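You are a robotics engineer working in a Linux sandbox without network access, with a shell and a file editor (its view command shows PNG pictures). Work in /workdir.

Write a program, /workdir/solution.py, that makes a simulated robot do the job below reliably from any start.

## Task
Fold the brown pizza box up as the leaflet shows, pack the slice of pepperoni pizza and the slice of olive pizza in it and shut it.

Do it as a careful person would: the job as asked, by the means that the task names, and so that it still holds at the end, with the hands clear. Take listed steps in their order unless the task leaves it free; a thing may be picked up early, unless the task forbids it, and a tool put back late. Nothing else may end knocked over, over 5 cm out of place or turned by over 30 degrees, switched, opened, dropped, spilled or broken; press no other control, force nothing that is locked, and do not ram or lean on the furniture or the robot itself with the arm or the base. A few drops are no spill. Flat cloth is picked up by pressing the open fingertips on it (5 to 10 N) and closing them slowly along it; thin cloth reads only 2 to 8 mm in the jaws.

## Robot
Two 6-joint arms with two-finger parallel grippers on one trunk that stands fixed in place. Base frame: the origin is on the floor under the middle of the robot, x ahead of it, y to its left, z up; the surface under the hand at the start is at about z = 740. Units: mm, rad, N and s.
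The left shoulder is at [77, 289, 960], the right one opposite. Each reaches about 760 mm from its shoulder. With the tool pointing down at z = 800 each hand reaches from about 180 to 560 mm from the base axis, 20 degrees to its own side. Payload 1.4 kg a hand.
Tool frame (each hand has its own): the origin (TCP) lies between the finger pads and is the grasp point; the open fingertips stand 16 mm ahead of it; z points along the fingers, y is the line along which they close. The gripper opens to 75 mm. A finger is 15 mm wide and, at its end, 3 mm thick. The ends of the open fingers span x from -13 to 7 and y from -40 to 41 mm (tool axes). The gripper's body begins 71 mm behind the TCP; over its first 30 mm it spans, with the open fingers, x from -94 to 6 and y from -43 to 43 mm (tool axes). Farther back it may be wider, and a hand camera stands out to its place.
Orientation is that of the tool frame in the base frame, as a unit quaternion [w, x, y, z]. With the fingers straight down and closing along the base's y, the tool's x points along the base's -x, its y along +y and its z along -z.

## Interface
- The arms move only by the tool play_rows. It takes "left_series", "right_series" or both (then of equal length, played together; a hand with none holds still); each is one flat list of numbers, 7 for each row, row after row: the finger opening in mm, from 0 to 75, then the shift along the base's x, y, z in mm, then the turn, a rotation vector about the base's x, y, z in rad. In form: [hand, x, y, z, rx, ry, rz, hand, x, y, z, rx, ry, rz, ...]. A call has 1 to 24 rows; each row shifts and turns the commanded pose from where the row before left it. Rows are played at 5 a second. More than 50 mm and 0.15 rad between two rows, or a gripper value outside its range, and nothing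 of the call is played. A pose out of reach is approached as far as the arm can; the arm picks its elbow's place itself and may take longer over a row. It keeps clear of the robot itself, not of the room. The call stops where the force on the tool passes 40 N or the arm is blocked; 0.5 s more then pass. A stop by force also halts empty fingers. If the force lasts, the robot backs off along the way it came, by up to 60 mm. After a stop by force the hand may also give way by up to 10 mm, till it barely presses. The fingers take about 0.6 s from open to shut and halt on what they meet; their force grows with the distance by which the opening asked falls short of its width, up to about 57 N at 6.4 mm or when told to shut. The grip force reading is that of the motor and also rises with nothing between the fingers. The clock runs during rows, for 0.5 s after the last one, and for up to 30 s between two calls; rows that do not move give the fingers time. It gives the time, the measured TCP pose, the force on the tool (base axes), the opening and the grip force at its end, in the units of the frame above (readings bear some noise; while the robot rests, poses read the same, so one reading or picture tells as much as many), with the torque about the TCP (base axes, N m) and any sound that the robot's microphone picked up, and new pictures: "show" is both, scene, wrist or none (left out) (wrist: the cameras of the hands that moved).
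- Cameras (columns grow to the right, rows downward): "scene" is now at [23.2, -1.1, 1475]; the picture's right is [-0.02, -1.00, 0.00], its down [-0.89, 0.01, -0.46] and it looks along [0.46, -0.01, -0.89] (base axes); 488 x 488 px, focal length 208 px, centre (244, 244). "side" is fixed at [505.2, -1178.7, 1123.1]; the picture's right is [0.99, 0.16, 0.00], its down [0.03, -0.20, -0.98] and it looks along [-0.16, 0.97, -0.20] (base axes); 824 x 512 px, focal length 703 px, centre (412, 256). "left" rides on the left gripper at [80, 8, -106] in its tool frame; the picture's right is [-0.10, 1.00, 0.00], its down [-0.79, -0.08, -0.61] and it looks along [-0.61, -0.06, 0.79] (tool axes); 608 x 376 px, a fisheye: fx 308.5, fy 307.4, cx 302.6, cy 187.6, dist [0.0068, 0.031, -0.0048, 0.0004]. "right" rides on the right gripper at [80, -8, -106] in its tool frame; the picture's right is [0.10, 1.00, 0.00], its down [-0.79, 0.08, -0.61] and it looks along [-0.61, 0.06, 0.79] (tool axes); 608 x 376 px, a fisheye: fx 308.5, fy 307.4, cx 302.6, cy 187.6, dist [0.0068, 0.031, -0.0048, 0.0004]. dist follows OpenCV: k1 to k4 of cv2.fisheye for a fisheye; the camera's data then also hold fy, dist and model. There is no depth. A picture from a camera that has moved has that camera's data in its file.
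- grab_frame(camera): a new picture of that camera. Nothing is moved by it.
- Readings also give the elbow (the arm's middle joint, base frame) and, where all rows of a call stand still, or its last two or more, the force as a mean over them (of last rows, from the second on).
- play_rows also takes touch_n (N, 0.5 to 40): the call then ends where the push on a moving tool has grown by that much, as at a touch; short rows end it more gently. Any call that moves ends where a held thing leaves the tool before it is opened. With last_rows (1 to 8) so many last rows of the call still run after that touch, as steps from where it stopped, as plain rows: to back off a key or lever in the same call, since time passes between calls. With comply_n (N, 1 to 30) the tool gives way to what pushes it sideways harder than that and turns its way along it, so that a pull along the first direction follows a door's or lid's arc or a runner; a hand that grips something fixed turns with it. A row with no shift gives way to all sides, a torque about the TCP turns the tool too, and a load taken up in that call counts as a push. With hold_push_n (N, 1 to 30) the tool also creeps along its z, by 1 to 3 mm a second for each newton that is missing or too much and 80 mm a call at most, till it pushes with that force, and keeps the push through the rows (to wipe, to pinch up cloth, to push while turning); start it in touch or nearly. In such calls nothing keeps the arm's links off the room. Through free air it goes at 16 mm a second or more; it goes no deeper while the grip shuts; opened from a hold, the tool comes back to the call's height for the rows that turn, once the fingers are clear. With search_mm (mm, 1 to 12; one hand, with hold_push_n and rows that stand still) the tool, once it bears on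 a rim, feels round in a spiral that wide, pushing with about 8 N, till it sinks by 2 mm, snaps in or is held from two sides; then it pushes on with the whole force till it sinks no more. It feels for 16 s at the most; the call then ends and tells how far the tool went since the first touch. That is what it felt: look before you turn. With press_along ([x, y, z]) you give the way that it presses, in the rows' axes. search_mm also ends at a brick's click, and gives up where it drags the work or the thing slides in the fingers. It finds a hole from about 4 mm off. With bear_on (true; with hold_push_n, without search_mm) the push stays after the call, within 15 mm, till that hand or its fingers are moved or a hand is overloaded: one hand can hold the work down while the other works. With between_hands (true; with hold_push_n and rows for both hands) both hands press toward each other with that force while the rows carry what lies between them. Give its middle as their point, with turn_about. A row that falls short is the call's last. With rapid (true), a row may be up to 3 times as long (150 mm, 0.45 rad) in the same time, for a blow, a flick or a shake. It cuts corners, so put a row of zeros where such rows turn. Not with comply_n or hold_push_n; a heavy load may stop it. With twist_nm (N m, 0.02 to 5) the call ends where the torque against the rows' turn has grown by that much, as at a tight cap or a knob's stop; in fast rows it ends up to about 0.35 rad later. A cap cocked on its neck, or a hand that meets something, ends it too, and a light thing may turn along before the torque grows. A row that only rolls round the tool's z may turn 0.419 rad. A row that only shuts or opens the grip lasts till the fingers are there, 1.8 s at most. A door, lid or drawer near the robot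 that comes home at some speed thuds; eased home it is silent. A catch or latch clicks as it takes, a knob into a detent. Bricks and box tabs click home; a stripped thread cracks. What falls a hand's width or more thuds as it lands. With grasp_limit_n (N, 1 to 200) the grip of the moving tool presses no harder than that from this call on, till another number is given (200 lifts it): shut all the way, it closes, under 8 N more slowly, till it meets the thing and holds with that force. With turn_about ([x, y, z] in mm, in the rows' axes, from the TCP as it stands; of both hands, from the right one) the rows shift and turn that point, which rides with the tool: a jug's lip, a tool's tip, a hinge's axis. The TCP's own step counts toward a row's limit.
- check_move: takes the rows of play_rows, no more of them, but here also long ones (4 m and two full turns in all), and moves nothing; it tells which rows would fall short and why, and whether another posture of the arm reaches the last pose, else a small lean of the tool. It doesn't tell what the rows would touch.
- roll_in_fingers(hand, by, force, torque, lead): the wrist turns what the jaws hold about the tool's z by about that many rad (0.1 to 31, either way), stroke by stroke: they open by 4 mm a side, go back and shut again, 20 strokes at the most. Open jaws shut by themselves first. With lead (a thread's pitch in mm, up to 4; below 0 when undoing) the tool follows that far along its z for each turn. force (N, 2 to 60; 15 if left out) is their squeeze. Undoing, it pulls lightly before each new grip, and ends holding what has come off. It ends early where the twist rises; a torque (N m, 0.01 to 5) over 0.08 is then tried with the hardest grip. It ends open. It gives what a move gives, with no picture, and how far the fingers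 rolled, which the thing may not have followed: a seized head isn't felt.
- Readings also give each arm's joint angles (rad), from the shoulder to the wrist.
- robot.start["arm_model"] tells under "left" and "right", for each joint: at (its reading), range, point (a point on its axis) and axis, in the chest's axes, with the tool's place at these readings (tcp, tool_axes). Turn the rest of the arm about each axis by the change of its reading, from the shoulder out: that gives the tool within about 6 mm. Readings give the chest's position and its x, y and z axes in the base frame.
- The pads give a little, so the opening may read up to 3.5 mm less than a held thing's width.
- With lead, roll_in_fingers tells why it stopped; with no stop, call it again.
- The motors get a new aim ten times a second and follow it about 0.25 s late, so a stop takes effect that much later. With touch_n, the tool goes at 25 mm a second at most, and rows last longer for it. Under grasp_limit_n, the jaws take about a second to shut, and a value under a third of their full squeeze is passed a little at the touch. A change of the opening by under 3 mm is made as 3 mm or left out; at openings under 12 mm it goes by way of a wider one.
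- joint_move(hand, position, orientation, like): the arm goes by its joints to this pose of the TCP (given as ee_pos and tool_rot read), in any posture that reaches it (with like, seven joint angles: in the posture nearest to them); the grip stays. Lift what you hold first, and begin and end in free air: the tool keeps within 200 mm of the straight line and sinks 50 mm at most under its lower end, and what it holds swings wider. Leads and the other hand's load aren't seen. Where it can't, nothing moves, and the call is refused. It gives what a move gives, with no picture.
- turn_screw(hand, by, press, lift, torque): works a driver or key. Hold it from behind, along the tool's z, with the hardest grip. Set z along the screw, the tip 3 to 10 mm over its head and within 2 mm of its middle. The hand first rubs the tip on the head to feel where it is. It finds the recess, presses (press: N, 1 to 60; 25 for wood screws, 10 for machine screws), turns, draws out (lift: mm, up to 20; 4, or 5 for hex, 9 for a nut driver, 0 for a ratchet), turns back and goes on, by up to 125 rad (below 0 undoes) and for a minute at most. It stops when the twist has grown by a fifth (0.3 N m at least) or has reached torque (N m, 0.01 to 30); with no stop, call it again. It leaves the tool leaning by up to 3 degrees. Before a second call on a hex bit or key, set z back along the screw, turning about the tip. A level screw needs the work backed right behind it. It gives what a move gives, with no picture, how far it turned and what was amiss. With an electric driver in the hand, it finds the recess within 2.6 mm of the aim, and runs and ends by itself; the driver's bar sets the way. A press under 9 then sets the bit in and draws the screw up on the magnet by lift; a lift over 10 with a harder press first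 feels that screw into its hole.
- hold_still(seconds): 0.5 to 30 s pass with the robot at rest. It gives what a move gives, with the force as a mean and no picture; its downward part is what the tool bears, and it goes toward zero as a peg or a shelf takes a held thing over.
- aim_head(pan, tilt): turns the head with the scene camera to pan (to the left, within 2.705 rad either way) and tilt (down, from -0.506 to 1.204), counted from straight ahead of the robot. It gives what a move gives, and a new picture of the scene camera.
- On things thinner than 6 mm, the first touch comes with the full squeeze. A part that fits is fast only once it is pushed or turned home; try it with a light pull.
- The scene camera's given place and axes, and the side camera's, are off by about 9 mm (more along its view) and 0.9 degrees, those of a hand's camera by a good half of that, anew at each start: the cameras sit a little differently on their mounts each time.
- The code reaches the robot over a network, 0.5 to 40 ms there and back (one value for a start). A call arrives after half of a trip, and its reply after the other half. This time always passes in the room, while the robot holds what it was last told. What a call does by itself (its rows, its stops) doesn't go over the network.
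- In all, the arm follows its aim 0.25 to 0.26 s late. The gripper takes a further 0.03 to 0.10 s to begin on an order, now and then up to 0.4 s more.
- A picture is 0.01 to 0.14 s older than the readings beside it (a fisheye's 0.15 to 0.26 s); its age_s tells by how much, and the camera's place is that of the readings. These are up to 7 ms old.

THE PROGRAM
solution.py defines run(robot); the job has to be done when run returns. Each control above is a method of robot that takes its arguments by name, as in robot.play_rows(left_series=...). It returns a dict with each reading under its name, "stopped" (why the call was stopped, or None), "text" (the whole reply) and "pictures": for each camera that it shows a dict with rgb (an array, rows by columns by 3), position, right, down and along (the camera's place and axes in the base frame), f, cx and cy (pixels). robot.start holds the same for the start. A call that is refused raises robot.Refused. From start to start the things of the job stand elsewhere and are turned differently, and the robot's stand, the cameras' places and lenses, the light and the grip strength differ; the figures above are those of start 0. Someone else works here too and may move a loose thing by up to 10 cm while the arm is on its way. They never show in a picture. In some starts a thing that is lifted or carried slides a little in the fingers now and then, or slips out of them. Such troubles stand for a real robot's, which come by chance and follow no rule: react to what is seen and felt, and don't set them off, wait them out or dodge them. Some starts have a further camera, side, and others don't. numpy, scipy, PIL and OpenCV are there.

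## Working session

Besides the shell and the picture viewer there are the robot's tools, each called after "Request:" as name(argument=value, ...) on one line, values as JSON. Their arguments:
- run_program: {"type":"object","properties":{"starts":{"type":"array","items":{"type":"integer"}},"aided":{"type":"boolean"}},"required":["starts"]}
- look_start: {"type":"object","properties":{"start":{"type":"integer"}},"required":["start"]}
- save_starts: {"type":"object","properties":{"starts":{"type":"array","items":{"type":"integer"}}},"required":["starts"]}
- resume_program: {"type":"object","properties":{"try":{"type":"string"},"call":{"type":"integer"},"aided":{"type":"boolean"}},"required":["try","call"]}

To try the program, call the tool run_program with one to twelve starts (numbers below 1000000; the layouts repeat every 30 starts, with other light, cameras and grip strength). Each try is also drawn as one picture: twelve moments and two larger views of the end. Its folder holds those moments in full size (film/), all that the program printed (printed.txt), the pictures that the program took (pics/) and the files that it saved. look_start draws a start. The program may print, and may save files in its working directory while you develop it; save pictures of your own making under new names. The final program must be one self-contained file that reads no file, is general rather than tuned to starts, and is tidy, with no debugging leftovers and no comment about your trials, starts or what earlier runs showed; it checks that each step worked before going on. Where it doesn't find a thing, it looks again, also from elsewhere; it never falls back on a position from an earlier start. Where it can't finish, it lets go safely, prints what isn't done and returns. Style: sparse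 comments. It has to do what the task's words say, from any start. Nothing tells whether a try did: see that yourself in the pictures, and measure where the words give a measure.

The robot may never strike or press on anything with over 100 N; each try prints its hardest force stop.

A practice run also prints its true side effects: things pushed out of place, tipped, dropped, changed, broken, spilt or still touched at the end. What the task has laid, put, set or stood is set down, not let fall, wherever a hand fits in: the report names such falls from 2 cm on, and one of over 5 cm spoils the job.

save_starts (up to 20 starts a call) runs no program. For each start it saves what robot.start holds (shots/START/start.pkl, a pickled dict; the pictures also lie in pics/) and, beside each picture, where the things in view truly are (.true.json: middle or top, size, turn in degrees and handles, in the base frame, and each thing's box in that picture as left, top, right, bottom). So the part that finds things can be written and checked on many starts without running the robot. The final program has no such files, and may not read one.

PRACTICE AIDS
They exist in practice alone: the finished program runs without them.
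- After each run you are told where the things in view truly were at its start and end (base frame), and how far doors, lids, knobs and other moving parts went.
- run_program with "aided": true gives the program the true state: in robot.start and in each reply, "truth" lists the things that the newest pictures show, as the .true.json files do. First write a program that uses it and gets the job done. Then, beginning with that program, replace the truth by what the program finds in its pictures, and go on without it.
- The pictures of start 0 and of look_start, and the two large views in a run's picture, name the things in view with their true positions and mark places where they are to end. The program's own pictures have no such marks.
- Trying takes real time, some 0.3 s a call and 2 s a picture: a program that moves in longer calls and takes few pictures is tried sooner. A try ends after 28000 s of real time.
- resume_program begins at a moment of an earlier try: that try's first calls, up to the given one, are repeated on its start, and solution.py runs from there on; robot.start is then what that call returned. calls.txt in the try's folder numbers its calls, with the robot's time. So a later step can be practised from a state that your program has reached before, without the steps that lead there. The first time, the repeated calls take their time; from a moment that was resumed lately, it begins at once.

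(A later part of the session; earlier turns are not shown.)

```bash
cd /workdir && sed -n 520,880p src/g_job.py; cat src/z_run.py
```

```text
        self.box.expect("back", 20, 8)
        self.box.loosen(3)
        self.park(arm)
        self.inspect(holder, vec(0, 60, 40), "back")
        if self.box.angle("back") > 11:
            return True
        self.check_ears()
        return False

    def floor_at(self, place):
        if (np.abs(within(self.box.place, place)[:2]) < 88).all():
            return CARD
        return BOARD[2] * (np.abs(within(self.board, place)) < BOARD + 12)[:2].all()

    def slice_picture(self, arm):
        """A hand's picture, without the red of the box's shaded walls and of upright slices."""
        view = self.still_picture(arm)
        for name, (p, r) in list(self.box.frames().items())[1:]:
            view.paint(view.redness, p + PANELS[name][3] @ r.T, 0)
        for place in (self.slices[kind] for kind in KINDS if kind in self.slices):
            rim = 1.1 * SLICE_RIM + (self.floor_at(place) + SLICE_TOP) * Z
            view.paint(view.redness, placed(place, rim), 0)
        return view

    def spot_slices(self, arm, kinds, near, span):
        view, found = self.slice_picture(arm), {}
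        for kind in kinds:
            place, _ = find_slice(view, kind, self.floor_at(near), near, span)
            floor = self.floor_at(place)
            place, mark = find_slice(view, kind, floor, place, 30)
            rivals = [slice_score(view, other, floor)(place) for other in KINDS if other != kind]
            if mark > max(0.64, *rivals):
                found[kind] = place
        return found

    def find_slices(self):
        """Look for the slices on the board, in the box, and on the table round them."""
        ends = [self.board + turn(Z, self.board[2]) @ (far * Y) for far in (70, -70)]
        between = [self.board + (self.box.place - self.board) * share for share in (0.35, 0.65)]
        likely = [self.board, self.box.place][::-1 if self.laid else 1]
        self.slices, tried = {}, []
        for again, spot in enumerate([*likely, *ends, *between] * 2):
            arm = self.hand_for(spot)
            self.park(self.other(arm))
            with suppress(OutOfReach):
                self.viewpoint(arm, 20 * Z, spot, tried * (again > 5), (140, 190))
                kinds = [*KINDS, UPTURNED] if again > 5 or UPTURNED in self.laid else KINDS
                missing = [kind for kind in kinds if kind not in self.slices]
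                found = self.spot_slices(arm, missing, spot, 140)
                if CARD in map(self.floor_at, found.values()):
                    self.glance(arm)
                self.slices.update(found)
                tried.append(arm.q)
            if len(self.slices) >= len(KINDS):
                break
        return dict(list(self.slices.items())[:len(KINDS)])

    def pack(self):
        places = self.find_slices()
        inside = {kind: within(self.box.place, place) for kind, place in places.items()}
        packed = [kind for kind in places if room_in_box(inside[kind]) > -1
                  and (kind in self.laid or not fingers_fit(inside[kind]))]
        if len(packed) == len(KINDS):
            return True
        kinds = [kind for kind in places if kind not in packed]
        if not kinds:
            raise Failed("a slice isn't in sight")
        kinds = [kind for kind in kinds if self.floor_at(places[kind]) == CARD] or kinds
        berths = free_berths(inside[packed[0]] if packed else None)
        if not berths:
            berths, kinds = free_berths(None), packed
        grips = Server.ways()
        marks = {(arm, kind): self.planner.rate(arm, grips, places[kind])[0]
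                 for arm in self.arms.values() for kind in kinds}
        arm, kind = max(marks, key=lambda key: marks[key].max())
        best = marks[arm, kind].max()
        if best < -11 and any(self.rake(far, places[far])
                              for far in sorted(kinds, key=lambda k: places[k][0])):
            return False
        ways = [Server(*grip.grip, berth, -mark - room / 2) for berth, room in berths
                for grip, mark in zip(grips, marks[arm, kind]) if mark > best - 7]
        if not ways:
            raise Failed("a slice is out of reach")
        self.serve(*self.prepare(ways, enough=-8, teams=[(arm,)]), kind, places[kind])
        return False

    def sight(self, arm, kind, place, floor):
        """The exact place of a slice that lies just under the fingers, or squashed between them."""
        view = self.still_picture(arm) if arm.load else self.slice_picture(arm)
        found, mark = gauge_slice(view, kind, place, floor, 0.88 if arm.load else 0.99)
        if mark < 0.69 - self.planner.caution / 100 or norm((found - place)[:2]) > 18:
            raise Failed("the slice has moved")
        return found

    def check_hold(self, arm, way, kind):
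        """Note how far the slice has slid in the fingers, unless the camera sees it edge on."""
        self.play()
        if way.grip[1] < 20:
            p, r = arm.pose()
            spin = r @ way.r.T
            x, y, z = p - spin @ way.p
            place = vec(x, y, np.arctan2(spin[1, 0], spin[0, 0]))
            way.slip(within(place, self.sight(arm, kind, place, z - TABLE)))

    def serve(self, arm, way, kind, seen):
        self.visit(arm, way.hover(self.floor_at(seen)), seen)
        place = self.spot_slices(arm, [kind], seen, 100).get(kind)
        if place is None or apart(seen, place) > 35:
            return
        self.take(arm, way, kind, place)
        self.visit(arm, way.entering(80))
        self.look(arm)
        with suppress(Failed):
            self.check_hold(arm, way, kind)
        if arm.width < 15:
            raise Failed("the slice has slipped out")
        self.move(arm, way.entering(40), step=12)
        self.move(arm, way.pose(37, 0, way.berth), step=5)
        self.settle(arm, 3.5)
        self.lay(arm, way, self.box.place + turn(Z, self.box.place[2]) @ way.berth)
        self.laid.add(kind)
        self.box.loosen(3)
        self.glance(arm)

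    def take(self, arm, way, kind, place):
        floor = self.floor_at(place)
        gape = 57 if floor == CARD and not way.grip[0] else 65
        for height in (32, 18):
            self.move(arm, way.pose(floor + height, gape), place, step=10)
            self.settle(arm, 2)
            place = self.sight(arm, kind, place, floor)
        self.move(arm, way.pose(floor + 15, gape), place)
        self.move(arm, way.pose(floor, gape), place, step=4)
        self.settle(arm)
        self.laid.discard(kind)
        self.clench(arm, SOFT)
        # Fingertips that drag on the board stop short of the slice.
        self.move(arm, way.pose(floor + 4, 0), place, rows=3)
        self.clench(arm, SOFT)
        if arm.width < 20:
            raise Failed("the fingers missed the slice")
        arm.load = way, place
        self.move(arm, way.pose(floor + 20, 0), place, step=4)
        self.check_hold(arm, way, kind)
        self.move(arm, way.pose(80, 0), place, step=12)

    def lay(self, arm, way, place):
        floor = self.floor_at(place)
        self.move(arm, way.pose(floor + 9, 0), place, step=10)
        self.settle(arm, 2)
        self.move(arm, way.pose(floor + 1, 0), place, step=3)
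        self.play()
        arm.load = None
        arm.grip(arm.width + 12)
        self.play()
        self.move(arm, way.pose(floor + 20, arm.opening), place, step=7)
        self.move(arm, way.pose(85, arm.opening), place, step=15)

    def rake(self, kind, place):
        """Draw a slice over the board toward the arm; tells whether there was room for that."""
        arm = self.hand_for(place)
        middle = placed(place, vec(0, 12, 0)[None])[0]
        nearest = np.clip(within(self.board, arm.chain.foot), 42 - BOARD, BOARD - 42) * vec(1, 1, 0)
        away = middle - placed(self.board, nearest[None])[0]
        frame = vec(*middle[:2], np.arctan2(away[1], away[0]))
        rim = (placed(place, SLICE_RIM) - middle) @ turn(Z, frame[2])
        edge = rim[np.abs(rim[:, 1]) < 16, 0].max() - 2
        ways = Raker.ways(edge, min(norm(away), 110))
        marks = self.planner.rate(arm, ways, frame)[0]
        gain = away @ unit(middle - arm.chain.foot)
        if gain < 15 or marks.max() < -60 or self.floor_at(place) < BOARD[2]:
            return False
        way = ways[marks.argmax()]
        self.park(self.other(arm))
        self.visit(arm, way.pose(way.start, 52), frame)
        for height in (52, 18):
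            self.move(arm, way.pose(way.start, height), frame, step=8)
            if apart(self.spot_slices(arm, [kind], place, 100).get(kind, place), place) > 30:
                break
        else:
            self.move(arm, way.pose(way.start), frame, step=4)
            self.settle(arm)
            self.move(arm, way.pose(way.end), frame, step=6)
            self.move(arm, way.pose(way.end + 8, 8), frame)
        arm.shift(50 * Z)
        self.play()
        return True

    def shut(self):
        arm, tucker, way, tuck = self.prepare(Lowerer.ways(), Tucker.ways(),
                                              enough=-10, moving="back")
        ajar = self.box.angle("lid") > 70
        self.inspect(tucker, vec(0, 0, 40), *["back"] * (not ajar))
        pressed = False
        with self.trying():
            if ajar:
                self.visit(tucker, tuck.pressing(70))
                pressed = self.press_lid(tucker, tuck)
            else:
                self.lower_lid(arm, tucker, way, tuck)
                self.tuck_flap(arm, tucker, way, tuck)
                pressed = self.press_lid(tucker, tuck)
                self.move(arm, way.backing().off(20 * Y))
                arm.shift(50 * Z)
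            self.play()
        self.park(arm)
        down = self.turned_out(tucker, SHUT, *OPEN) and self.box.angle("lid") > 85
        return pressed and down and self.covered(tucker)

    def covered(self, arm):
        """Whether the slices are out of sight."""
        view = self.still_picture(arm)
        return all(find_slice(view, kind, CARD, self.box.place, 60)[1] < 0.64
                   for kind in self.slices)

    def lower_lid(self, arm, tucker, way, tuck):
        self.visit(tucker, tuck.holding().off(45 * upward(50, -1)))
        self.move(tucker, tuck.holding().off(10 * upward(50, -1)), step=10)
        self.settle(tucker, 1)
        self.move(tucker, tuck.holding().off(0), step=4)
        self.move(tucker, tuck.holding(), rows=4)
        self.play(grasp_limit_n=30)
        start = max(2, self.box.angle("back") - 11)
        path = way.closing_again() if self.lowered else way.closing(start)
        self.visit(arm, path[0].off(60 * upward(55)))
        for pose in path:
            self.move(arm, pose, step=18)
        self.play()
        self.lowered = True
        tucker.withdraw(0)
        self.move(tucker, tuck.holding().off(vec(0, -60, 4)), step=15)
        self.play()
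        self.box.expect("back", 90.5, 0.5)
        self.box.expect("lid", 57, 4)
        self.box.loosen(3)

    def tuck_flap(self, arm, tucker, way, tuck):
        self.visit(tucker, tuck.tucking(57, 55, 0).off(vec(0, -15, 40), 75))
        self.glance(tucker, "lid", "flap", held=True)
        lid, flap = self.box.angle("lid"), self.box.angle("flap")
        self.move(tucker, tuck.tucking(lid, flap, 0).off(25 * Z), rows=3)
        self.move(tucker, tuck.tucking(lid, flap - 14, 0), step=8)
        self.settle(tucker)
        for step in ((lid, flap + 6, 0.5), (lid + 3, flap + 16, 1.3)):
            self.move(tucker, tuck.tucking(*step), rows=3)
        self.play(grasp_limit_n=20)
        self.move(arm, way.lowering(60).off(vec(0, 25, 30)))
        self.move(arm, way.backing().off(vec(0, 15, 50)))
        self.move(arm, way.backing().off(8 * Y), step=12)
        self.settle(arm)
        self.move(arm, way.backing(), step=4)
        self.play()
        for lid, flap, force in ((64, 80, 2.5), (68, 92, 3.6), (72, 104, 4.5),
                                 (76, 104, 4.5), (79, 101, 4)):
            self.move(tucker, tuck.tucking(lid, flap, force), rows=3)
            self.move(arm, way.backing(force * np.sin(rad(lid + flap - 90))), rows=3)
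            self.insist(arm, tucker)
        self.move(arm, way.backing(), rows=3)

    def press_lid(self, tucker, tuck):
        """Tells whether the finger got all the way down."""
        self.move(tucker, tuck.pressing(14, 2.5, 46), step=8, rows=7)
        self.move(tucker, tuck.pressing(16, 2.5), rows=4)
        self.move(tucker, tuck.pressing(0, 3), rows=5)
        self.insist(tucker)
        short = -tucker.lag()[2]
        tucker.withdraw(50)
        return short < 3

    def let_go(self):
        """Put back what is held, and lift the fingers off the work."""
        for arm in self.arms.values():
            if arm.rows:
                arm.forget_plan()
        for arm in sorted(self.arms.values(), key=lambda arm: -arm.width):
            if arm.load:
                self.clench(arm, SOFT)
            if arm.load and arm.width > 15:
                (way, place), (p, r) = arm.load, arm.pose()
                if norm(p[:2] - place[:2]) > 40:
                    self.move(arm, Pose(vec(*p[:2], 85), r), np.zeros(3), step=12)
                    self.visit(arm, way.pose(80, 0), place)
                    self.settle(arm, 3)
                self.lay(arm, way, place)
            arm.load = None
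            if self.room(arm, arm.q_plan) < -5:
                arm.retreat()
            self.play(grasp_limit_n=20)

    def achieve(self, tries, step, *details):
        self.planner.caution, lost = 0, False
        for _ in range(tries):
            try:
                if lost:
                    self.let_go()
                    if step != self.survey:
                        self.find_again()
                lost = False
                if step(*details):
                    return True
            except TROUBLES as trouble:
                self.report(trouble)
                lost = True
        return False

    @contextmanager
    def trying(self):
        """After a move that fails, go on with the fingers clear of the work."""
        try:
            yield
        except TROUBLES as trouble:
            self.report(trouble)
            self.let_go()

    def report(self, trouble):
        print("Trouble:", trouble)
        cramped = isinstance(trouble, OutOfReach)
        self.planner.caution = 0 if cramped else min(self.planner.caution + 5, 12)

    def finish(self):
        for _ in range(3):
            with suppress(*TROUBLES):
                self.let_go()
                for arm in self.arms.values():
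                    self.park(arm)
                return

    def make_room(self):
        self.prepare(Roller.ways(), SideHolder.ways(), enough=-11)
        return True

    def raise_side(self):
        sides = [hinge for hinge in SIDES if hinge not in self.walls]
        hinge = max(sides, key=lambda side: self.planner.choose([Creaser.ways(side)])[0])
        if self.crease(hinge, 48.2, 142, 72):
            self.walls.append(hinge)
        return len(self.walls) == 2

    def check_ears(self):
        arm = self.hand_for(placed(self.box.place, 80 * Y[None])[0])
        self.park(self.other(arm))
        self.inspect(arm, vec(0, 80, 25), *BACK_EARS)
        return all(self.box.angle(ear) > 80 or self.fold_ear(ear, 80) for ear in BACK_EARS)

    def steps(self):
        yield "find the things", 4, self.survey
        yield "raise the side walls", 14, self.raise_side
        yield "make room for the front wall", 4, self.make_room
        for ear in FRONT_EARS + BACK_EARS:
            yield f"fold the {ear[0]}s in", 6, self.fold_ear, ear, 76
        yield "roll the front wall over", 5, self.fold_front
        yield "press its tabs home", 4, self.latch
        yield "keep the back ears in", 5, self.check_ears
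        for wing in WINGS:
            yield "raise the lid's wings", 6, self.crease, wing, 38, 180, 84
        yield "raise the lid's flap", 5, self.crease, "flap", 39, 115, 48
        yield "raise the back wall", 5, self.raise_back
        yield "pack the slices", 14, self.pack
        yield "shut the lid", 6, self.shut
def run(robot):
    job = Job(robot)
    steps = list(job.steps())
    while steps and job.achieve(*steps[0][1:]):
        del steps[0]
    job.finish()
    if steps:
        print("Not done:", "; ".join(dict.fromkeys(step[0] for step in steps)))
    else:
        print("The box is folded, packed and shut.")
```

```bash
cd /workdir && awk '/def crease/,/def hold_down/' old/final1.py | head -90; sed -n 1,75p src/e_moves.py
```

```text
    def crease(self, hinge, length, top, enough):
        arm, way = self.prepare(Creaser.ways(hinge))
        self.visit(arm, way.pose(0, 75, 22, 75))
        angles = []
        for _ in range(9):
            views = way.views()
            marks, _ = self.planner.rate(arm, views, self.box.place)
            self.move(arm, views[marks.argmax()].pose, step=15)
            self.look(arm, *{hinge} - self.box.fixed)
            angle = self.box.angle(hinge)
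            if angle > enough:
                return True
            in_vain = sum(angle < earlier + 1.5 for earlier in angles)
            if in_vain > 2:
                raise Failed("the crease doesn't take")
            if self.planner.rate(arm, [way], self.box.place)[0][0] < -30 - way.cost:
                break
            angles.append(angle)
            reached = self.stroke(arm, way, length, angle * (angle > (20 if in_vain else 12)), top)
            self.box.expect(hinge, 0.58 * (reached - 16), 12)
            self.box.loosen(4)
        return False

    def stroke(self, arm, way, length, angle, top):
        """Roll the panel up by its gripped edge or, once it is steep, sweep it over."""
        def put(*where, rows=1, step=30, **forces):
            self.move(arm, way.pose(*where, **forces), rows=rows, step=step)

        out, up = length * upward(angle)[1:]
        back, start, lean = min(70 - out, 44 if top < 160 else 48), 5.5 if angle < 4 else 1, 0
        put(start, 75, back, 62)
        put(start, 75, back, 16, step=10)
        self.settle(arm)
        put(start, 75, back, 7, step=6)
        put(start, 75, back, 5 if angle < 4 else 3, press=18, share=0, rows=3)
        width, reached = back + out, angle
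        if angle < 30:
            for i, opening in enumerate(np.arange(72, width - 17, -3)):
                put(start * max(0.4, 1 - i / 11), max(opening, width - 2), back - min(i + 1, 2),
                    opening=opening, press=18, share=0, rows=1 + (opening < width + 4))
            self.play(grasp_limit_n=9)
            width, back = arm.width, np.clip(arm.width + 1 - out, back - 10, back + 5)
        elif angle < 45:
            put(0, width, back, press=23, rows=3)
            self.play(grasp_limit_n=9)
        if angle < 45:
            put(0, width, back, opening=width - 9, press=23, pull=2)
            arm.wait(3)
            while lean < 31 and reached < 100:
                reached += 3
                _, x, z = back * Y + length * upward(reached)
                width = np.sqrt(max(x * x + z * z - up * up, 100))
                lean = deg(np.arctan2(z, x) - np.arctan2(up, width))
                put(-lean, width - 1, back, opening=width - 8, press=23,
                    roll=min(270, lean * 15), pull=3)
            self.play(grasp_limit_n=16 if angle < 20 else 11)
        if reached - lean > 36 and back > 33:
            top = top if back > 43 else min(top, 132)
            for reached in (*np.arange(reached + 8, top, 8), top):
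                reach = min(0.62 * length, 0.545 * back / np.sin(rad(max(reached, 92) - 33)))
                touch = back * Y + reach * upward(reached)
                _, x, z = touch - 2 * upward(reached + 90) - CARD / 2 * Z
                over = reached > 115
                lean = min(33, lean + 8, deg(np.arctan2(z, x)) if over else 33)
                width = max((np.hypot(x, z) - 2) * over,
                            (back * Y + length * upward(reached)) @ upward(lean))
                put(-lean, min(width, 75), back, press=np.interp(reached, [130, 170], [23, 18]),
                    roll=np.interp(reached, [100, 160], [250, -60]), pull=3)
            arm.wait(2)
            self.play(grasp_limit_n=14)
            put(-lean, arm.width, back, press=11, rows=2)
            put(-25, back + 5, back, press=13, roll=100, rows=6)
            put(-12, 72, back, press=12, rows=3)
        arm.line(opening=75, rows=3)
        arm.withdraw(22)
        put(0, 75, back, 66, step=15)
        return reached

    def hold_down(self, arm, way):
class Pose:
    """Fingertips, tool axes and opening in some frame, and the force and torque to press with."""

    def __init__(self, p, r, opening=0.0, force=(0, 0, 0), torque=(0, 0, 0)):
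        self.p, self.r, self.opening, self.push = p, r, opening, vec(*force, *torque)

    def off(self, shift, opening=None):
        return Pose(self.p + shift, self.r, self.opening if opening is None else opening)

    def at(self, place):
        r = turn(Z, place[2])
        return Pose(vec(*place[:2], TABLE + CARD / 2) + r @ self.p, r @ self.r, self.opening,
                    r @ self.push[:3], r @ self.push[3:])


def upward(angle, sign=1):
    return vec(0, sign * np.cos(rad(angle)), np.sin(rad(angle)))


def along_folds(sign, lengths, angles):
    """A point outside on the front (-1) or back (1) row of panels, and the way it folds."""
    sums = np.cumsum(angles)
    normal = upward(sums[-1] + 90, sign)
    point = sum(length * upward(angle, sign) for length, angle in zip(lengths, sums))
    return sign * 91.5 * Y + point - normal * CARD / 2, normal


def on_inner(front, top, inner, reach):
    return along_folds(-1, (48.2, 6.8, reach), (front, top, inner))


def on_lid(back, lid, reach):
    return along_folds(1, (48.2, reach), (back, lid))


def on_flap(lid, flap, reach):
    return along_folds(1, (48.2, 173.1, reach), (90, lid, flap))


class Creaser:
    """One finger pins the card beside a crease while the other raises the panel beyond it."""

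    def __init__(self, hinge, along, flip, pitch):
        _, point, self.out, _ = PANELS[hinge]
        self.axis, self.pitch = cross(self.out, Z), pitch
        self.point = point + along * self.axis + (6 * abs(np.sin(rad(pitch))) - CARD / 2) * Z
        self.heading = deg(np.arctan2(self.axis[1], self.axis[0])) + flip
        self.cost = abs(pitch) + abs(along) / 20

    @classmethod
    def ways(cls, hinge):
        return [cls(hinge, *way) for way in grid((-30, 0, 30), (0, 180), (-10, 0, 10, 20))]

    def pose(self, lean, width, back, height=CARD, opening=None, press=0, roll=0, pull=0, share=1):
        r = attitude(self.heading, self.out * lean, self.pitch)
        half = r[:, 1] * np.sign(r[:, 1] @ self.out) * (width / 2 + 1.25)
        return Pose(self.point - back * self.out + height * Z + half, r,
                    width if opening is None else opening, -press * Z - pull * self.out,
                    cross(half * share, press * Z) + roll * self.axis)

    def views(self):
        """From straight above, a low fold looks like none; it shows better from beyond its edge."""
        return [Viewer(self.pose(0, 75, back, 75), back / 8) for back in (-20, 0, 22, 60)]

    def keys(self):
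        return [self.pose(5.5, 75, 22, 75), self.pose(5.5, 75, 22, press=18, share=0),
                self.pose(-33, 62, 20, press=23, roll=270, pull=3),
                self.pose(-33, 50, 46, press=23, roll=250, pull=3),
                self.pose(-25, 28, 46, press=23, roll=-60, pull=3)]


class Sweeper:
    """The shut fingertips swing an ear in; only their very end touches it, low down."""

    EDGES = unit(grid((0, -0.88), (-0.25, 0.25), [-1]))
```

```bash
cd /workdir && cat dev/ws.py | head -50; for r in 092 095 104; do echo == $r; python3 dev/ws.py $r; done
```

```text
import re,glob,sys
for pat in sys.argv[1:]:
  for f in sorted(glob.glob(f'/workdir/runs/{pat}*/log.txt')):
    step=None;A={};out=[];last=None;cur=''
    for l in open(f):
        if l.startswith('STEP'): step=int(l.split()[1]); cur+=' |' if step in(1,10,11,12) else ''
        ch=dict((k,int(v)) for k,v in re.findall(r'(\S+)=(-?\d+)',l.split('|')[-1])) if re.match(r'    \d',l) else {}
        if ' stroke:' in l and l[0]==' ':
            w,g=map(float,re.search(r' w(-?[\d.]+) g(-?[\d.]+)',l).groups())
            if last is not None: cur+=f' {last[0]:.0f}/{last[1]:.0f}>{max([v for k,v in ch.items() if k in last[2]] or [0])}';last=None;done=True
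            elif w<73 and g>4 and not done:
                ks=[k for k in {1:['s+','s-'],10:['w+'],11:['w-'],12:['flap']}[step] if A.get(k,0)<4]
                done=True
                if ks and not any(4<=A.get(k,0)<60 for k in('s+','s-')): last=w,g,ks
        else: done=False
        A.update(ch)
    print(f.split('/')[3].replace('_start',':'),cur[:150])
== 092
092:110  | 56/6>4 58/11>40 | 57/10>10 | 59/6>7 | 59/10>47
092:111  | 57/11>39 29/4>0 59/10>42 | 59/9>48 | 63/9>55 | 56/13>46
092:112  | 58/11>40 29/5>0 30/5>0 | 61/11>18 | 60/10>49 | 61/10>53
092:113  | 54/12>8 29/5>0 | 58/9>8 | 60/8>50 | 57/7>46
092:114  | 56/10>40 56/14>9 | 58/9>18 | 60/9>49 | 60/11>51
092:115  | 57/10>8 30/5>0 58/11>41 | 58/11>12 | 60/12>9 | 58/10>46
092:116  | 57/9>9 58/5>40 | 58/12>8 | 58/10>50 | 62/7>51
092:117  | 58/10>39 28/5>0 | 60/6>7 | 60/11>50 | 60/10>50
092:118  | 58/9>0 58/12>11 30/4>0 | 60/8>5 | 59/14>0 61/12>0 61/12>15 | 61/13>48
092:119  | 58/10>40 29/6>0 58/12>40 | 57/11>0 61/8>12 | 59/11>50 | 56/10>47
092:129  | 57/8>38 29/6>0 28/7>0 | 59/10>10 | 58/13>49 | 56/12>44
092:131  | 52/4>0 29/6>0 29/5>0 | 60/8>48 | 60/11>51 | 58/12>47
== 095
095:212  | 57/16>41 56/9>7 | 56/11>0 60/8>0 56/10>0 55/8>0 56/10>0 57/13>0 56/10>0 57/12>0 55/9>8 | 62/8>49 | 60/12>47
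095:213  | 58/10>41 55/6>3 57/9>41 | 59/11>18 | 60/8>49 | 59/10>47
095:215  | 56/12>14 56/7>3 54/9>40 | 61/10>0 60/10>0 63/8>0 60/10>0 61/11>0 60/8>0 60/8>0 60/10>0 57/6>0 57/8>0 58/13>0 57/6>0 58/7>0 60/11>0 57/8>0 58/13>0 5
095:216  | 55/8>38 58/12>14 | 56/9>0 60/7>8 | 60/7>11 | 58/13>45
095:219  | 56/9>13 57/13>12 | 59/9>3 57/9>13 | 61/9>19 | 56/9>46
095:220  | 60/8>9 30/5>0 58/14>41 | 60/8>10 | 58/12>50 | 56/11>46
== 104
104:222  | 57/7>0 56/14>0 55/11>0 55/10>0 54/5>0 54/6>0 55/10>0 54/6>0 55/10>0 57/10>0 60/8>0 57/11>0 57/11>9 29/5>0 | 58/10>0 58/10>0 58/12>0 57/13>0 58/12>0
104:223  | 59/20>13 58/13>0 57/10>0 57/7>0 58/10>40 | 60/8>0 57/10>48 | 61/12>48 | 58/10>48
104:224  | 55/6>0 56/10>0 56/16>1 57/10>0 58/11>0 57/13>0 57/7>0 57/9>0 57/10>0 55/8>2 56/17>0 50/4>0 56/16>0 57/10>0 57/8>0 56/7>0 56/16>0 57/7>0 57/9>0 57/6
104:225  | 56/7>0 57/9>0 57/10>0 57/7>0 56/6>0 56/6>0 56/10>0 57/7>0 57/10>0 56/9>0 56/9>0 59/8>0 57/8>0 57/6>0 57/9>0 58/8>0 56/6>0 56/5>0 56/15>0 56/15>0 56
104:226  | 61/8>0 62/11>0 57/9>0 58/11>10 28/5>0 | 61/12>0 60/10>0 60/10>0 58/10>0 60/9>0 60/12>0 60/10>0 57/9>0 60/7>0 61/8>0 58/8>0 60/7>0 60/10>14 | 60/10>
104:227  | 59/6>4 56/11>14 | 60/12>0 60/7>0 60/8>0 | 60/6>18 | 58/8>47
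104:228  | 58/11>40 57/9>0 57/12>0 57/8>0 56/14>0 57/9>0 54/7>0 58/7>0 57/8>0 57/8>0 56/8>0 57/10>0 55/10>0 59/5>0 57/10>0 56/10>0
104:229  | 60/10>40 57/7>0 55/11>0 56/17>0 56/6>0 57/10>0 57/10>0 | 56/9>0 59/8>0 60/11>0 56/10>49 | 62/12>18 | 61/10>50
104:230  | 56/13>0 57/6>0 57/8>0 56/7>10 57/9>0 58/9>0 55/8>0 57/8>0 57/10>0 57/8>0 58/9>0 58/8>0 56/13>0 55/11>0 58/8>0 57/10>0 60/8>6 | 61/9>0 58/7>0 60/13>
104:231  | 56/10>38 59/12>41 | 58/11>9 | 62/10>54 | 55/10>46
104:232  | 58/13>11 58/9>12 | 60/9>13 | 59/13>49 | 62/11>51
104:233  | 58/9>9 29/5>0 59/12>11 | 63/8>0 58/10>0 60/11>0 59/13>0 61/8>0 61/9>0 60/11>0 61/9>0 61/10>0 57/8>0 61/7>0 61/8>0 59/8>0 59/8>0 56/8>0 58/13>0
```

```bash
cd /workdir && cat exp/w2.py; cat dev/lg.sh
```

```text
def trial(job,arm,way,hinge,press=23,limit=16,pull=3,shut=False,rows=1,first=18,start=5.5,top=9,pre=3,light=9):
    length=38
    def put(*where, rows=1, step=30, **forces):
        job.move(arm, way.pose(*where, **forces), rows=rows, step=step)
    def st():
        B=turn(Z,job.box.x[2]);p,r=arm.pose();p=(p-vec(*job.box.x[:2],740))@B;r=B.T@r;y=r[:,1]*np.sign(r[:,1]@way.out);h=y*(arm.width/2+1.25);L=job.robot.last
        return 'in %.1f/%.1f outz %.1f w%.1f g%.1f Fz%.0f a%.1f'%((p-h-way.point)@way.out,(p-h)[2],(p+h)[2],arm.width,L[arm.side+'_grip_force'],L[arm.side+'_force'][2],job.robot.live.get(hinge,-1))+' Fx%.1f box%.1f'%(vec(*L[arm.side+'_force'])@B@way.out,(placed(job.robot.place()+job.off2,way.point[None])[0]-placed(job.box.place,way.point[None])[0])@B@way.out)
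    out=38;back=32
    put(start, 75, back, 16, step=10)
    job.settle(arm)
    put(start, 75, back, 7, step=6)
    put(start, 75, back, 5, press=first, share=0, rows=3)
    width=70
    for i, opening in enumerate(np.arange(72, width - 17, -3)):
        put(start * max(0.4, 1 - i / 11), max(opening, width - 2), back - min(i + 1, 2), opening=opening, press=first, share=0, rows=1 + (opening < width + 4))
    job.play(grasp_limit_n=light)
    a=st()
    width, back = arm.width, np.clip(arm.width + 1 - out, back - 10, back + 5)
    put(0, width, back, opening=0 if shut else width - 9, press=press, pull=pull-1)
    arm.wait(pre);reached=0
    while reached<top:
        reached += 3
        _, x, z = back * Y + length * upward(reached)
        width = np.hypot(x,z);lean = deg(np.arctan2(z, x))
        put(-lean, width - 1, back, opening=0 if shut else width - 8, press=press, roll=min(270, lean * 15), pull=pull,rows=rows)
    job.play(grasp_limit_n=limit)
    b=st()
    put(0,width,back,opening=width-8,press=8,rows=3)
    arm.line(opening=75, rows=3)
    arm.withdraw(22)
    job.play(grasp_limit_n=200)
    job.box.x[:3]=job.robot.place()+job.off2
    return a+' > '+b+' rest %.1f'%job.robot.live.get(hinge,-1)
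def exp(job):
    hinge=WINGS[0]
    arm,way=job.prepare(Creaser.ways(hinge))
    job.visit(arm,way.pose(0,75,22,75));job.look(arm);job.off2=job.box.place-job.robot.place()
    for k in VAR:
        print('T',k,trial(job,arm,way,hinge,**k))
#!/bin/bash
# lg.sh run-glob from to
awk -v a=$2 -v b=$3 '{n=$1; if($1=="!")n=$2; if($1 ~ /^[LG][0-9]/)n=substr($1,2); if(n+0>=a && n+0<=b) print}' /workdir/runs/$1/log.txt | sed 's/^ *//; s/\. / /g; s/\.\]/]/g; s/\[ /[/g' | cut -c1-${4:-170}
```

```bash
cd /workdir && dev/lg.sh 104_start224 49 85 200; echo; cat src/d_rig.py | sed -n 1,130p
```

```text
49 travel:1227 r[-41 -737 232] lag[2.7 -2.3 0.4] w75.0 g0.1 F[1 -1 1] |  345 243 741 -6.0 0
52 travel:1227 l[99 -1 72] lag[3.3 3.8 2 ] w75.0 g0.0 F[-2 0 0] |  345 243 741 -6.0 0
53 crease:2102 l[144 -1 73] lag[1.5 1.4 0.9] w75.0 g0.0 F[-2 0 0] |  345 243 741 -6.0 0
L54 l ok0.85 e[0.2 -0  -0 ] 
55 stroke:2127 l[98 0 9] lag[5 -0.1 1.7] w75.0 g0.1 F[1 -0 -0] |  345 243 741 -6.0 0
56 stroke:2127 l[105 -1 9] lag[-0.5 1.3 1.9] w75.0 g0.1 F[-1 2 1] |  345 243 741 -6.0 0
57 stroke:2127 l[104 0 11] lag[1.1 -0.5 0.3] w75.0 g0.1 F[1 1 -0] |  345 243 741 -6.0 0
58 stroke:2135 l[104 -2 -1] lag[-2.5 2.1 1.4] w54.9 g6.5 F[3 -2 15] |  345 243 741 -6.0 0
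59 stroke:2151 l[86 -2 9] lag[14.1 2.5 7.7] w49.8 g0.2 F[3 -0 18] |  339 244 741 -7.0 0
60 crease:2102 l[144 -1 74] lag[1.3 0.6 -0.7] w74.7 g0.1 F[-3 0 -0] |  339 244 742 -7.0 0
L61 l ok0.83 e[-0.5 -1.7  0.1] s+=0-1 
62 stroke:2127 l[102 1 13] lag[1.8 -1.4 -1.7] w74.7 g0.1 F[-0 -0 0] |  339 244 742 -7.0 0
63 stroke:2127 l[106 -0 12] lag[-2.3 0.1 -0.8] w74.7 g0.0 F[0 0 0] |  339 244 742 -7.0 0
64 stroke:2127 l[100 1 9] lag[3.3 -0.9 2.2] w74.7 g0.1 F[-1 1 0] |  339 244 742 -7.0 0
65 stroke:2127 l[103 0 12] lag[1.6 -0.6 -0.3] w74.7 g0.1 F[-1 1 0] |  339 244 742 -7.0 0
66 stroke:2135 l[104 -1 -1] lag[-2.5 1.2 0.7] w55.8 g10.2 F[4 -0 15] |  339 244 741 -6.0 0
67 stroke:2151 l[85 -3 10] lag[15 2.8 7.3] w50.1 g0.1 F[3 -0 20] |  329 245 741 -8.0 0
68 crease:2102 l[142 -1 74] lag[3 1.3 0.1] w75.0 g0.1 F[-2 0 0] |  328 245 742 -8.0 0
L69 l ok0.82 e[-2.1 -1.5 -0 ] s+=1-4 
70 stroke:2127 l[101 -1 11] lag[1.9 1 -0.2] w75.0 g0.1 F[0 0 1] |  328 245 742 -8.0 0
71 stroke:2127 l[104 -3 10] lag[-1.3 0.6 1.1] w75.0 g0.1 F[0 -0 0] |  328 245 742 -8.0 0
72 stroke:2127 l[104 -3 10] lag[0.6 0.3 0.9] w75.0 g0.1 F[-1 0 0] |  328 245 742 -8.0 0
73 stroke:2135 l[104 -3 -2] lag[-2.3 3.4 1.4] w56.1 g15.5 F[4 -2 15] | s+=2 328 246 741 -8.0 0
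74 stroke:2151 l[82 -3 10] lag[17.8 3.3 7.4] w51.3 g0.1 F[1 -1 23] | s+=1 316 248 741 -9.0 0
75 crease:2102 l[144 -0 73] lag[1.7 0.2 0.7] w75.0 g0.1 F[-2 0 0] |  316 248 742 -9.0 0
L76 l ok0.81 e[-2.1 -1.3  0.2] s+=1-4 
! 76 FAILED the crease doesn't take raise_side:2709 crease:2108
77 travel:1227 l[-2 21 130] lag[-0.1 -0.8 -0.6] w75.0 g0.1 F[2 0 0] |  316 248 742 -9.0 0
78 inspect:1957 l[-2 20 131] lag[-0.2 -0.6 -1.3] w75.0 g0.0 F[1 0 0] |  316 248 742 -9.0 0
L79 l ok0.81 e[-2  -1   0.1] 
81 travel:1227 l[-59 -31 86] lag[23.3 -5.5 -14.4] w75.0 g0.1 F[1 -1 0] |  316 248 742 -9.0 0
82 travel:1227 l[-38 -37 73] lag[2.9 1.2 -0.9] w75.0 g0.0 F[0 -1 0] |  316 248 742 -9.0 0
83 carry:2058 l[-37 -37 73] lag[1.6 1.2 -0.9] w75.0 g0.1 F[1 -1 0] |  316 248 742 -9.0 0
L84 l ok0.74 e[-1.5 -0.9  0.1] 
85 carry:2065 l[-9 -38 3] lag[9.2 -1.8 -1.4] w74.7 g0.0 F[-5 2 10] |  343 239 741 -8.0 0

def attitude(heading, lean=(0, 0), pitch=0):
    """The tool pointing down; the wrist goes over by lean, and back from its heading by pitch."""
    over = rot_exp(rad(vec(-lean[1], lean[0], 0)))
    return over @ turn(Z, rad(heading)) @ DOWN @ turn(Y, -rad(pitch))


def block(p, r, low, high):
    low, high = vec(*low), vec(*high)
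    return p + r @ (low + high) / 2, r, (high - low) / 2


def gap(balls, radii, blocks):
    """The least distance between each stack of balls and some blocks."""
    least = np.full(balls.shape[:-2], 1e3)
    for centre, r, half in blocks:
        d = np.abs((balls - centre) @ r) - half
        far = norm(np.maximum(d, 0), axis=-1) + np.minimum(d.max(-1), 0) - radii
        least = np.minimum(least, far.min(-1))
    return least


def gap_between(a, b):
    square = dot(a, a)[..., None] + dot(b, b)[..., None, :] - 2 * a @ b.swapaxes(-1, -2)
    return (np.sqrt(np.abs(square)) - Chain.RADII[:, None] - Chain.RADII).min((-1, -2))


def card_blocks(frames):
    return [block(p, r, PANELS[name][3].min(0) - 1.4 * Z, PANELS[name][3].max(0) + 1.4 * Z)
            for name, (p, r) in frames.items()]


TRUNK = [block(np.zeros(3), np.eye(3), (-165, -435, 793), (165, 435, 860)),
         block(np.zeros(3), np.eye(3), (-100, -350, 860), (105, 350, 1500))]
TOP = block(np.zeros(3), np.eye(3), (0, -1e3, 0), (1e3, 1e3, TABLE))
SOFT = 4
PARKED = vec(-0.7, 0.05, 1.75, 1.34, 1.57, -0.7)
FINGER = np.vstack([grid((8, -8), (-2, 5), [2]), grid((8, -52), (-2, 24), [-48]),
                    grid((8, -94), (-2, 36), [-68])])


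class Rig:
    """Both arms and the cameras."""

    def __init__(self, robot):
        self.robot = robot
        self.left, self.right = Arm(robot.start, "left"), Arm(robot.start, "right")
        self.arms = {"left": self.left, "right": self.right}
        self.box = Tracker(self.arms)
        self.things, self.edge, self.clicks = [], (np.zeros(3), -X), 0
        self.random = np.random.default_rng(1)

    def other(self, arm):
        return self.right if arm is self.left else self.left

    def room(self, arm, q):
        """How much more than the usual distance the arm keeps from everything."""
        other, true = self.other(arm), arm.balls(q)
        told = arm.chain.balls(q, arm.opening)
        return np.min([
            gap(told[..., :-6, :], Chain.RADII[:-6], TRUNK) - 22,
            gap_between(told, other.chain.balls(other.last_aim(), other.opening)) - 35,
            gap_between(true, other.balls(other.q_plan)) - 25,
            gap(true, Chain.RADII, [TOP, *self.things, *card_blocks(self.box.frames())]) - 30],
            axis=0)

    def route(self, arm, goal):
        """Plan a clear way to some joint angles."""
        start, share = arm.q_plan, np.linspace(0, 1, 16)[:, None]
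        ends = np.minimum(self.room(arm, np.array([start, goal])) - 3, 0)
        allowed = np.r_[ends[0] * (1 - share[:, 0]), ends[1] * share[:, 0]]
        for spread in (0.1, 0.25, 0.5, 0.8):
            stray = self.random.normal(0, spread, (120, 6)) * self.random.random((120, 1)) ** 0.5
            stray[0] = 0
            via = np.clip((start + goal) / 2 + stray, arm.chain.low + 0.25, arm.chain.high - 0.25)
            ways = np.concatenate([start + (via - start)[:, None] * share,
                                   via[:, None] + (goal - via)[:, None] * share], 1)
            clear = (self.room(arm, ways) >= allowed).all(1)
            if clear.any():
                best = via[np.where(clear, norm(stray, axis=1), np.inf).argmin()]
                for a, b in ((start, best), (best, goal)):
                    count = int(np.abs(b - a).max() / 0.1) + 1
                    for t in np.arange(1, count + 1) / count:
                        arm.add(a + (b - a) * t)
                return
        raise Failed(f"there is no clear way for the {arm.side} arm")

    def play(self, **options):
        while any(arm.rows for arm in self.arms.values()):
            moving = {arm: list(arm.rows) for arm in self.arms.values() if arm.rows}
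            count = min(24, max(len(rows) for rows in moving.values()))
            series = {arm.side + "_series": arm.series(count) for arm in moving}
            try:
                reply = self.read(self.robot.play_rows(**series, **options))
            except self.robot.Refused as refusal:
                reply = {"stopped": str(refusal)}
            short = "".join(f"{key} {reply[key]}" for key in reply if "out of reach" in key)
            why = reply["stopped"] or short
            if why:
                row = self.row_to_resume(why)
                for arm in self.arms.values():
                    rest = moving.get(arm, [])[row - 1:] or [(arm.q_told, arm.opening)]
                    self.take_up(arm)
                    arm.resume(rest)
                if not row:
                    for arm in self.arms.values():
                        arm.forget_plan()
                    raise Failed(why)

    def row_to_resume(self, why):
        """The row from which a call can go on, or 0; a hand too near the robot steps aside."""
        loose = re.search(r"row (\d+).*held thing left", why)
        if loose and not (self.left.load or self.right.load):
            return int(loose[1])
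        near = re.search(
            r"(left|right) hand out of reach.*?row (\d+): the arm would meet the (\w+)", why)
        if near and norm(self.arms[near[1]].aside) < 15:
            arm = self.arms[near[1]]
            arm.aside = arm.aside + 6 * (arm.sign * Y if near[3] == "other" else X)
            return int(near[2])
        return 0

    def take_up(self, arm):
        """After a stop, tell the arm the pose that it has, so that its aim is known again."""
        arm.q_told = np.clip(arm.q, arm.chain.low + 0.03, arm.chain.high - 0.03)
        p, r = arm.told = arm.chain.pose(arm.q_told)
        with suppress(self.robot.Refused):
            self.read(self.robot.joint_move(
                hand=arm.side, position=(p - TIP * r[:, 2]).tolist(),
                like=np.insert(arm.q, 2, 0).tolist(),
                orientation=np.roll(Rotation.from_matrix(r).as_quat(), 1).tolist()))
```

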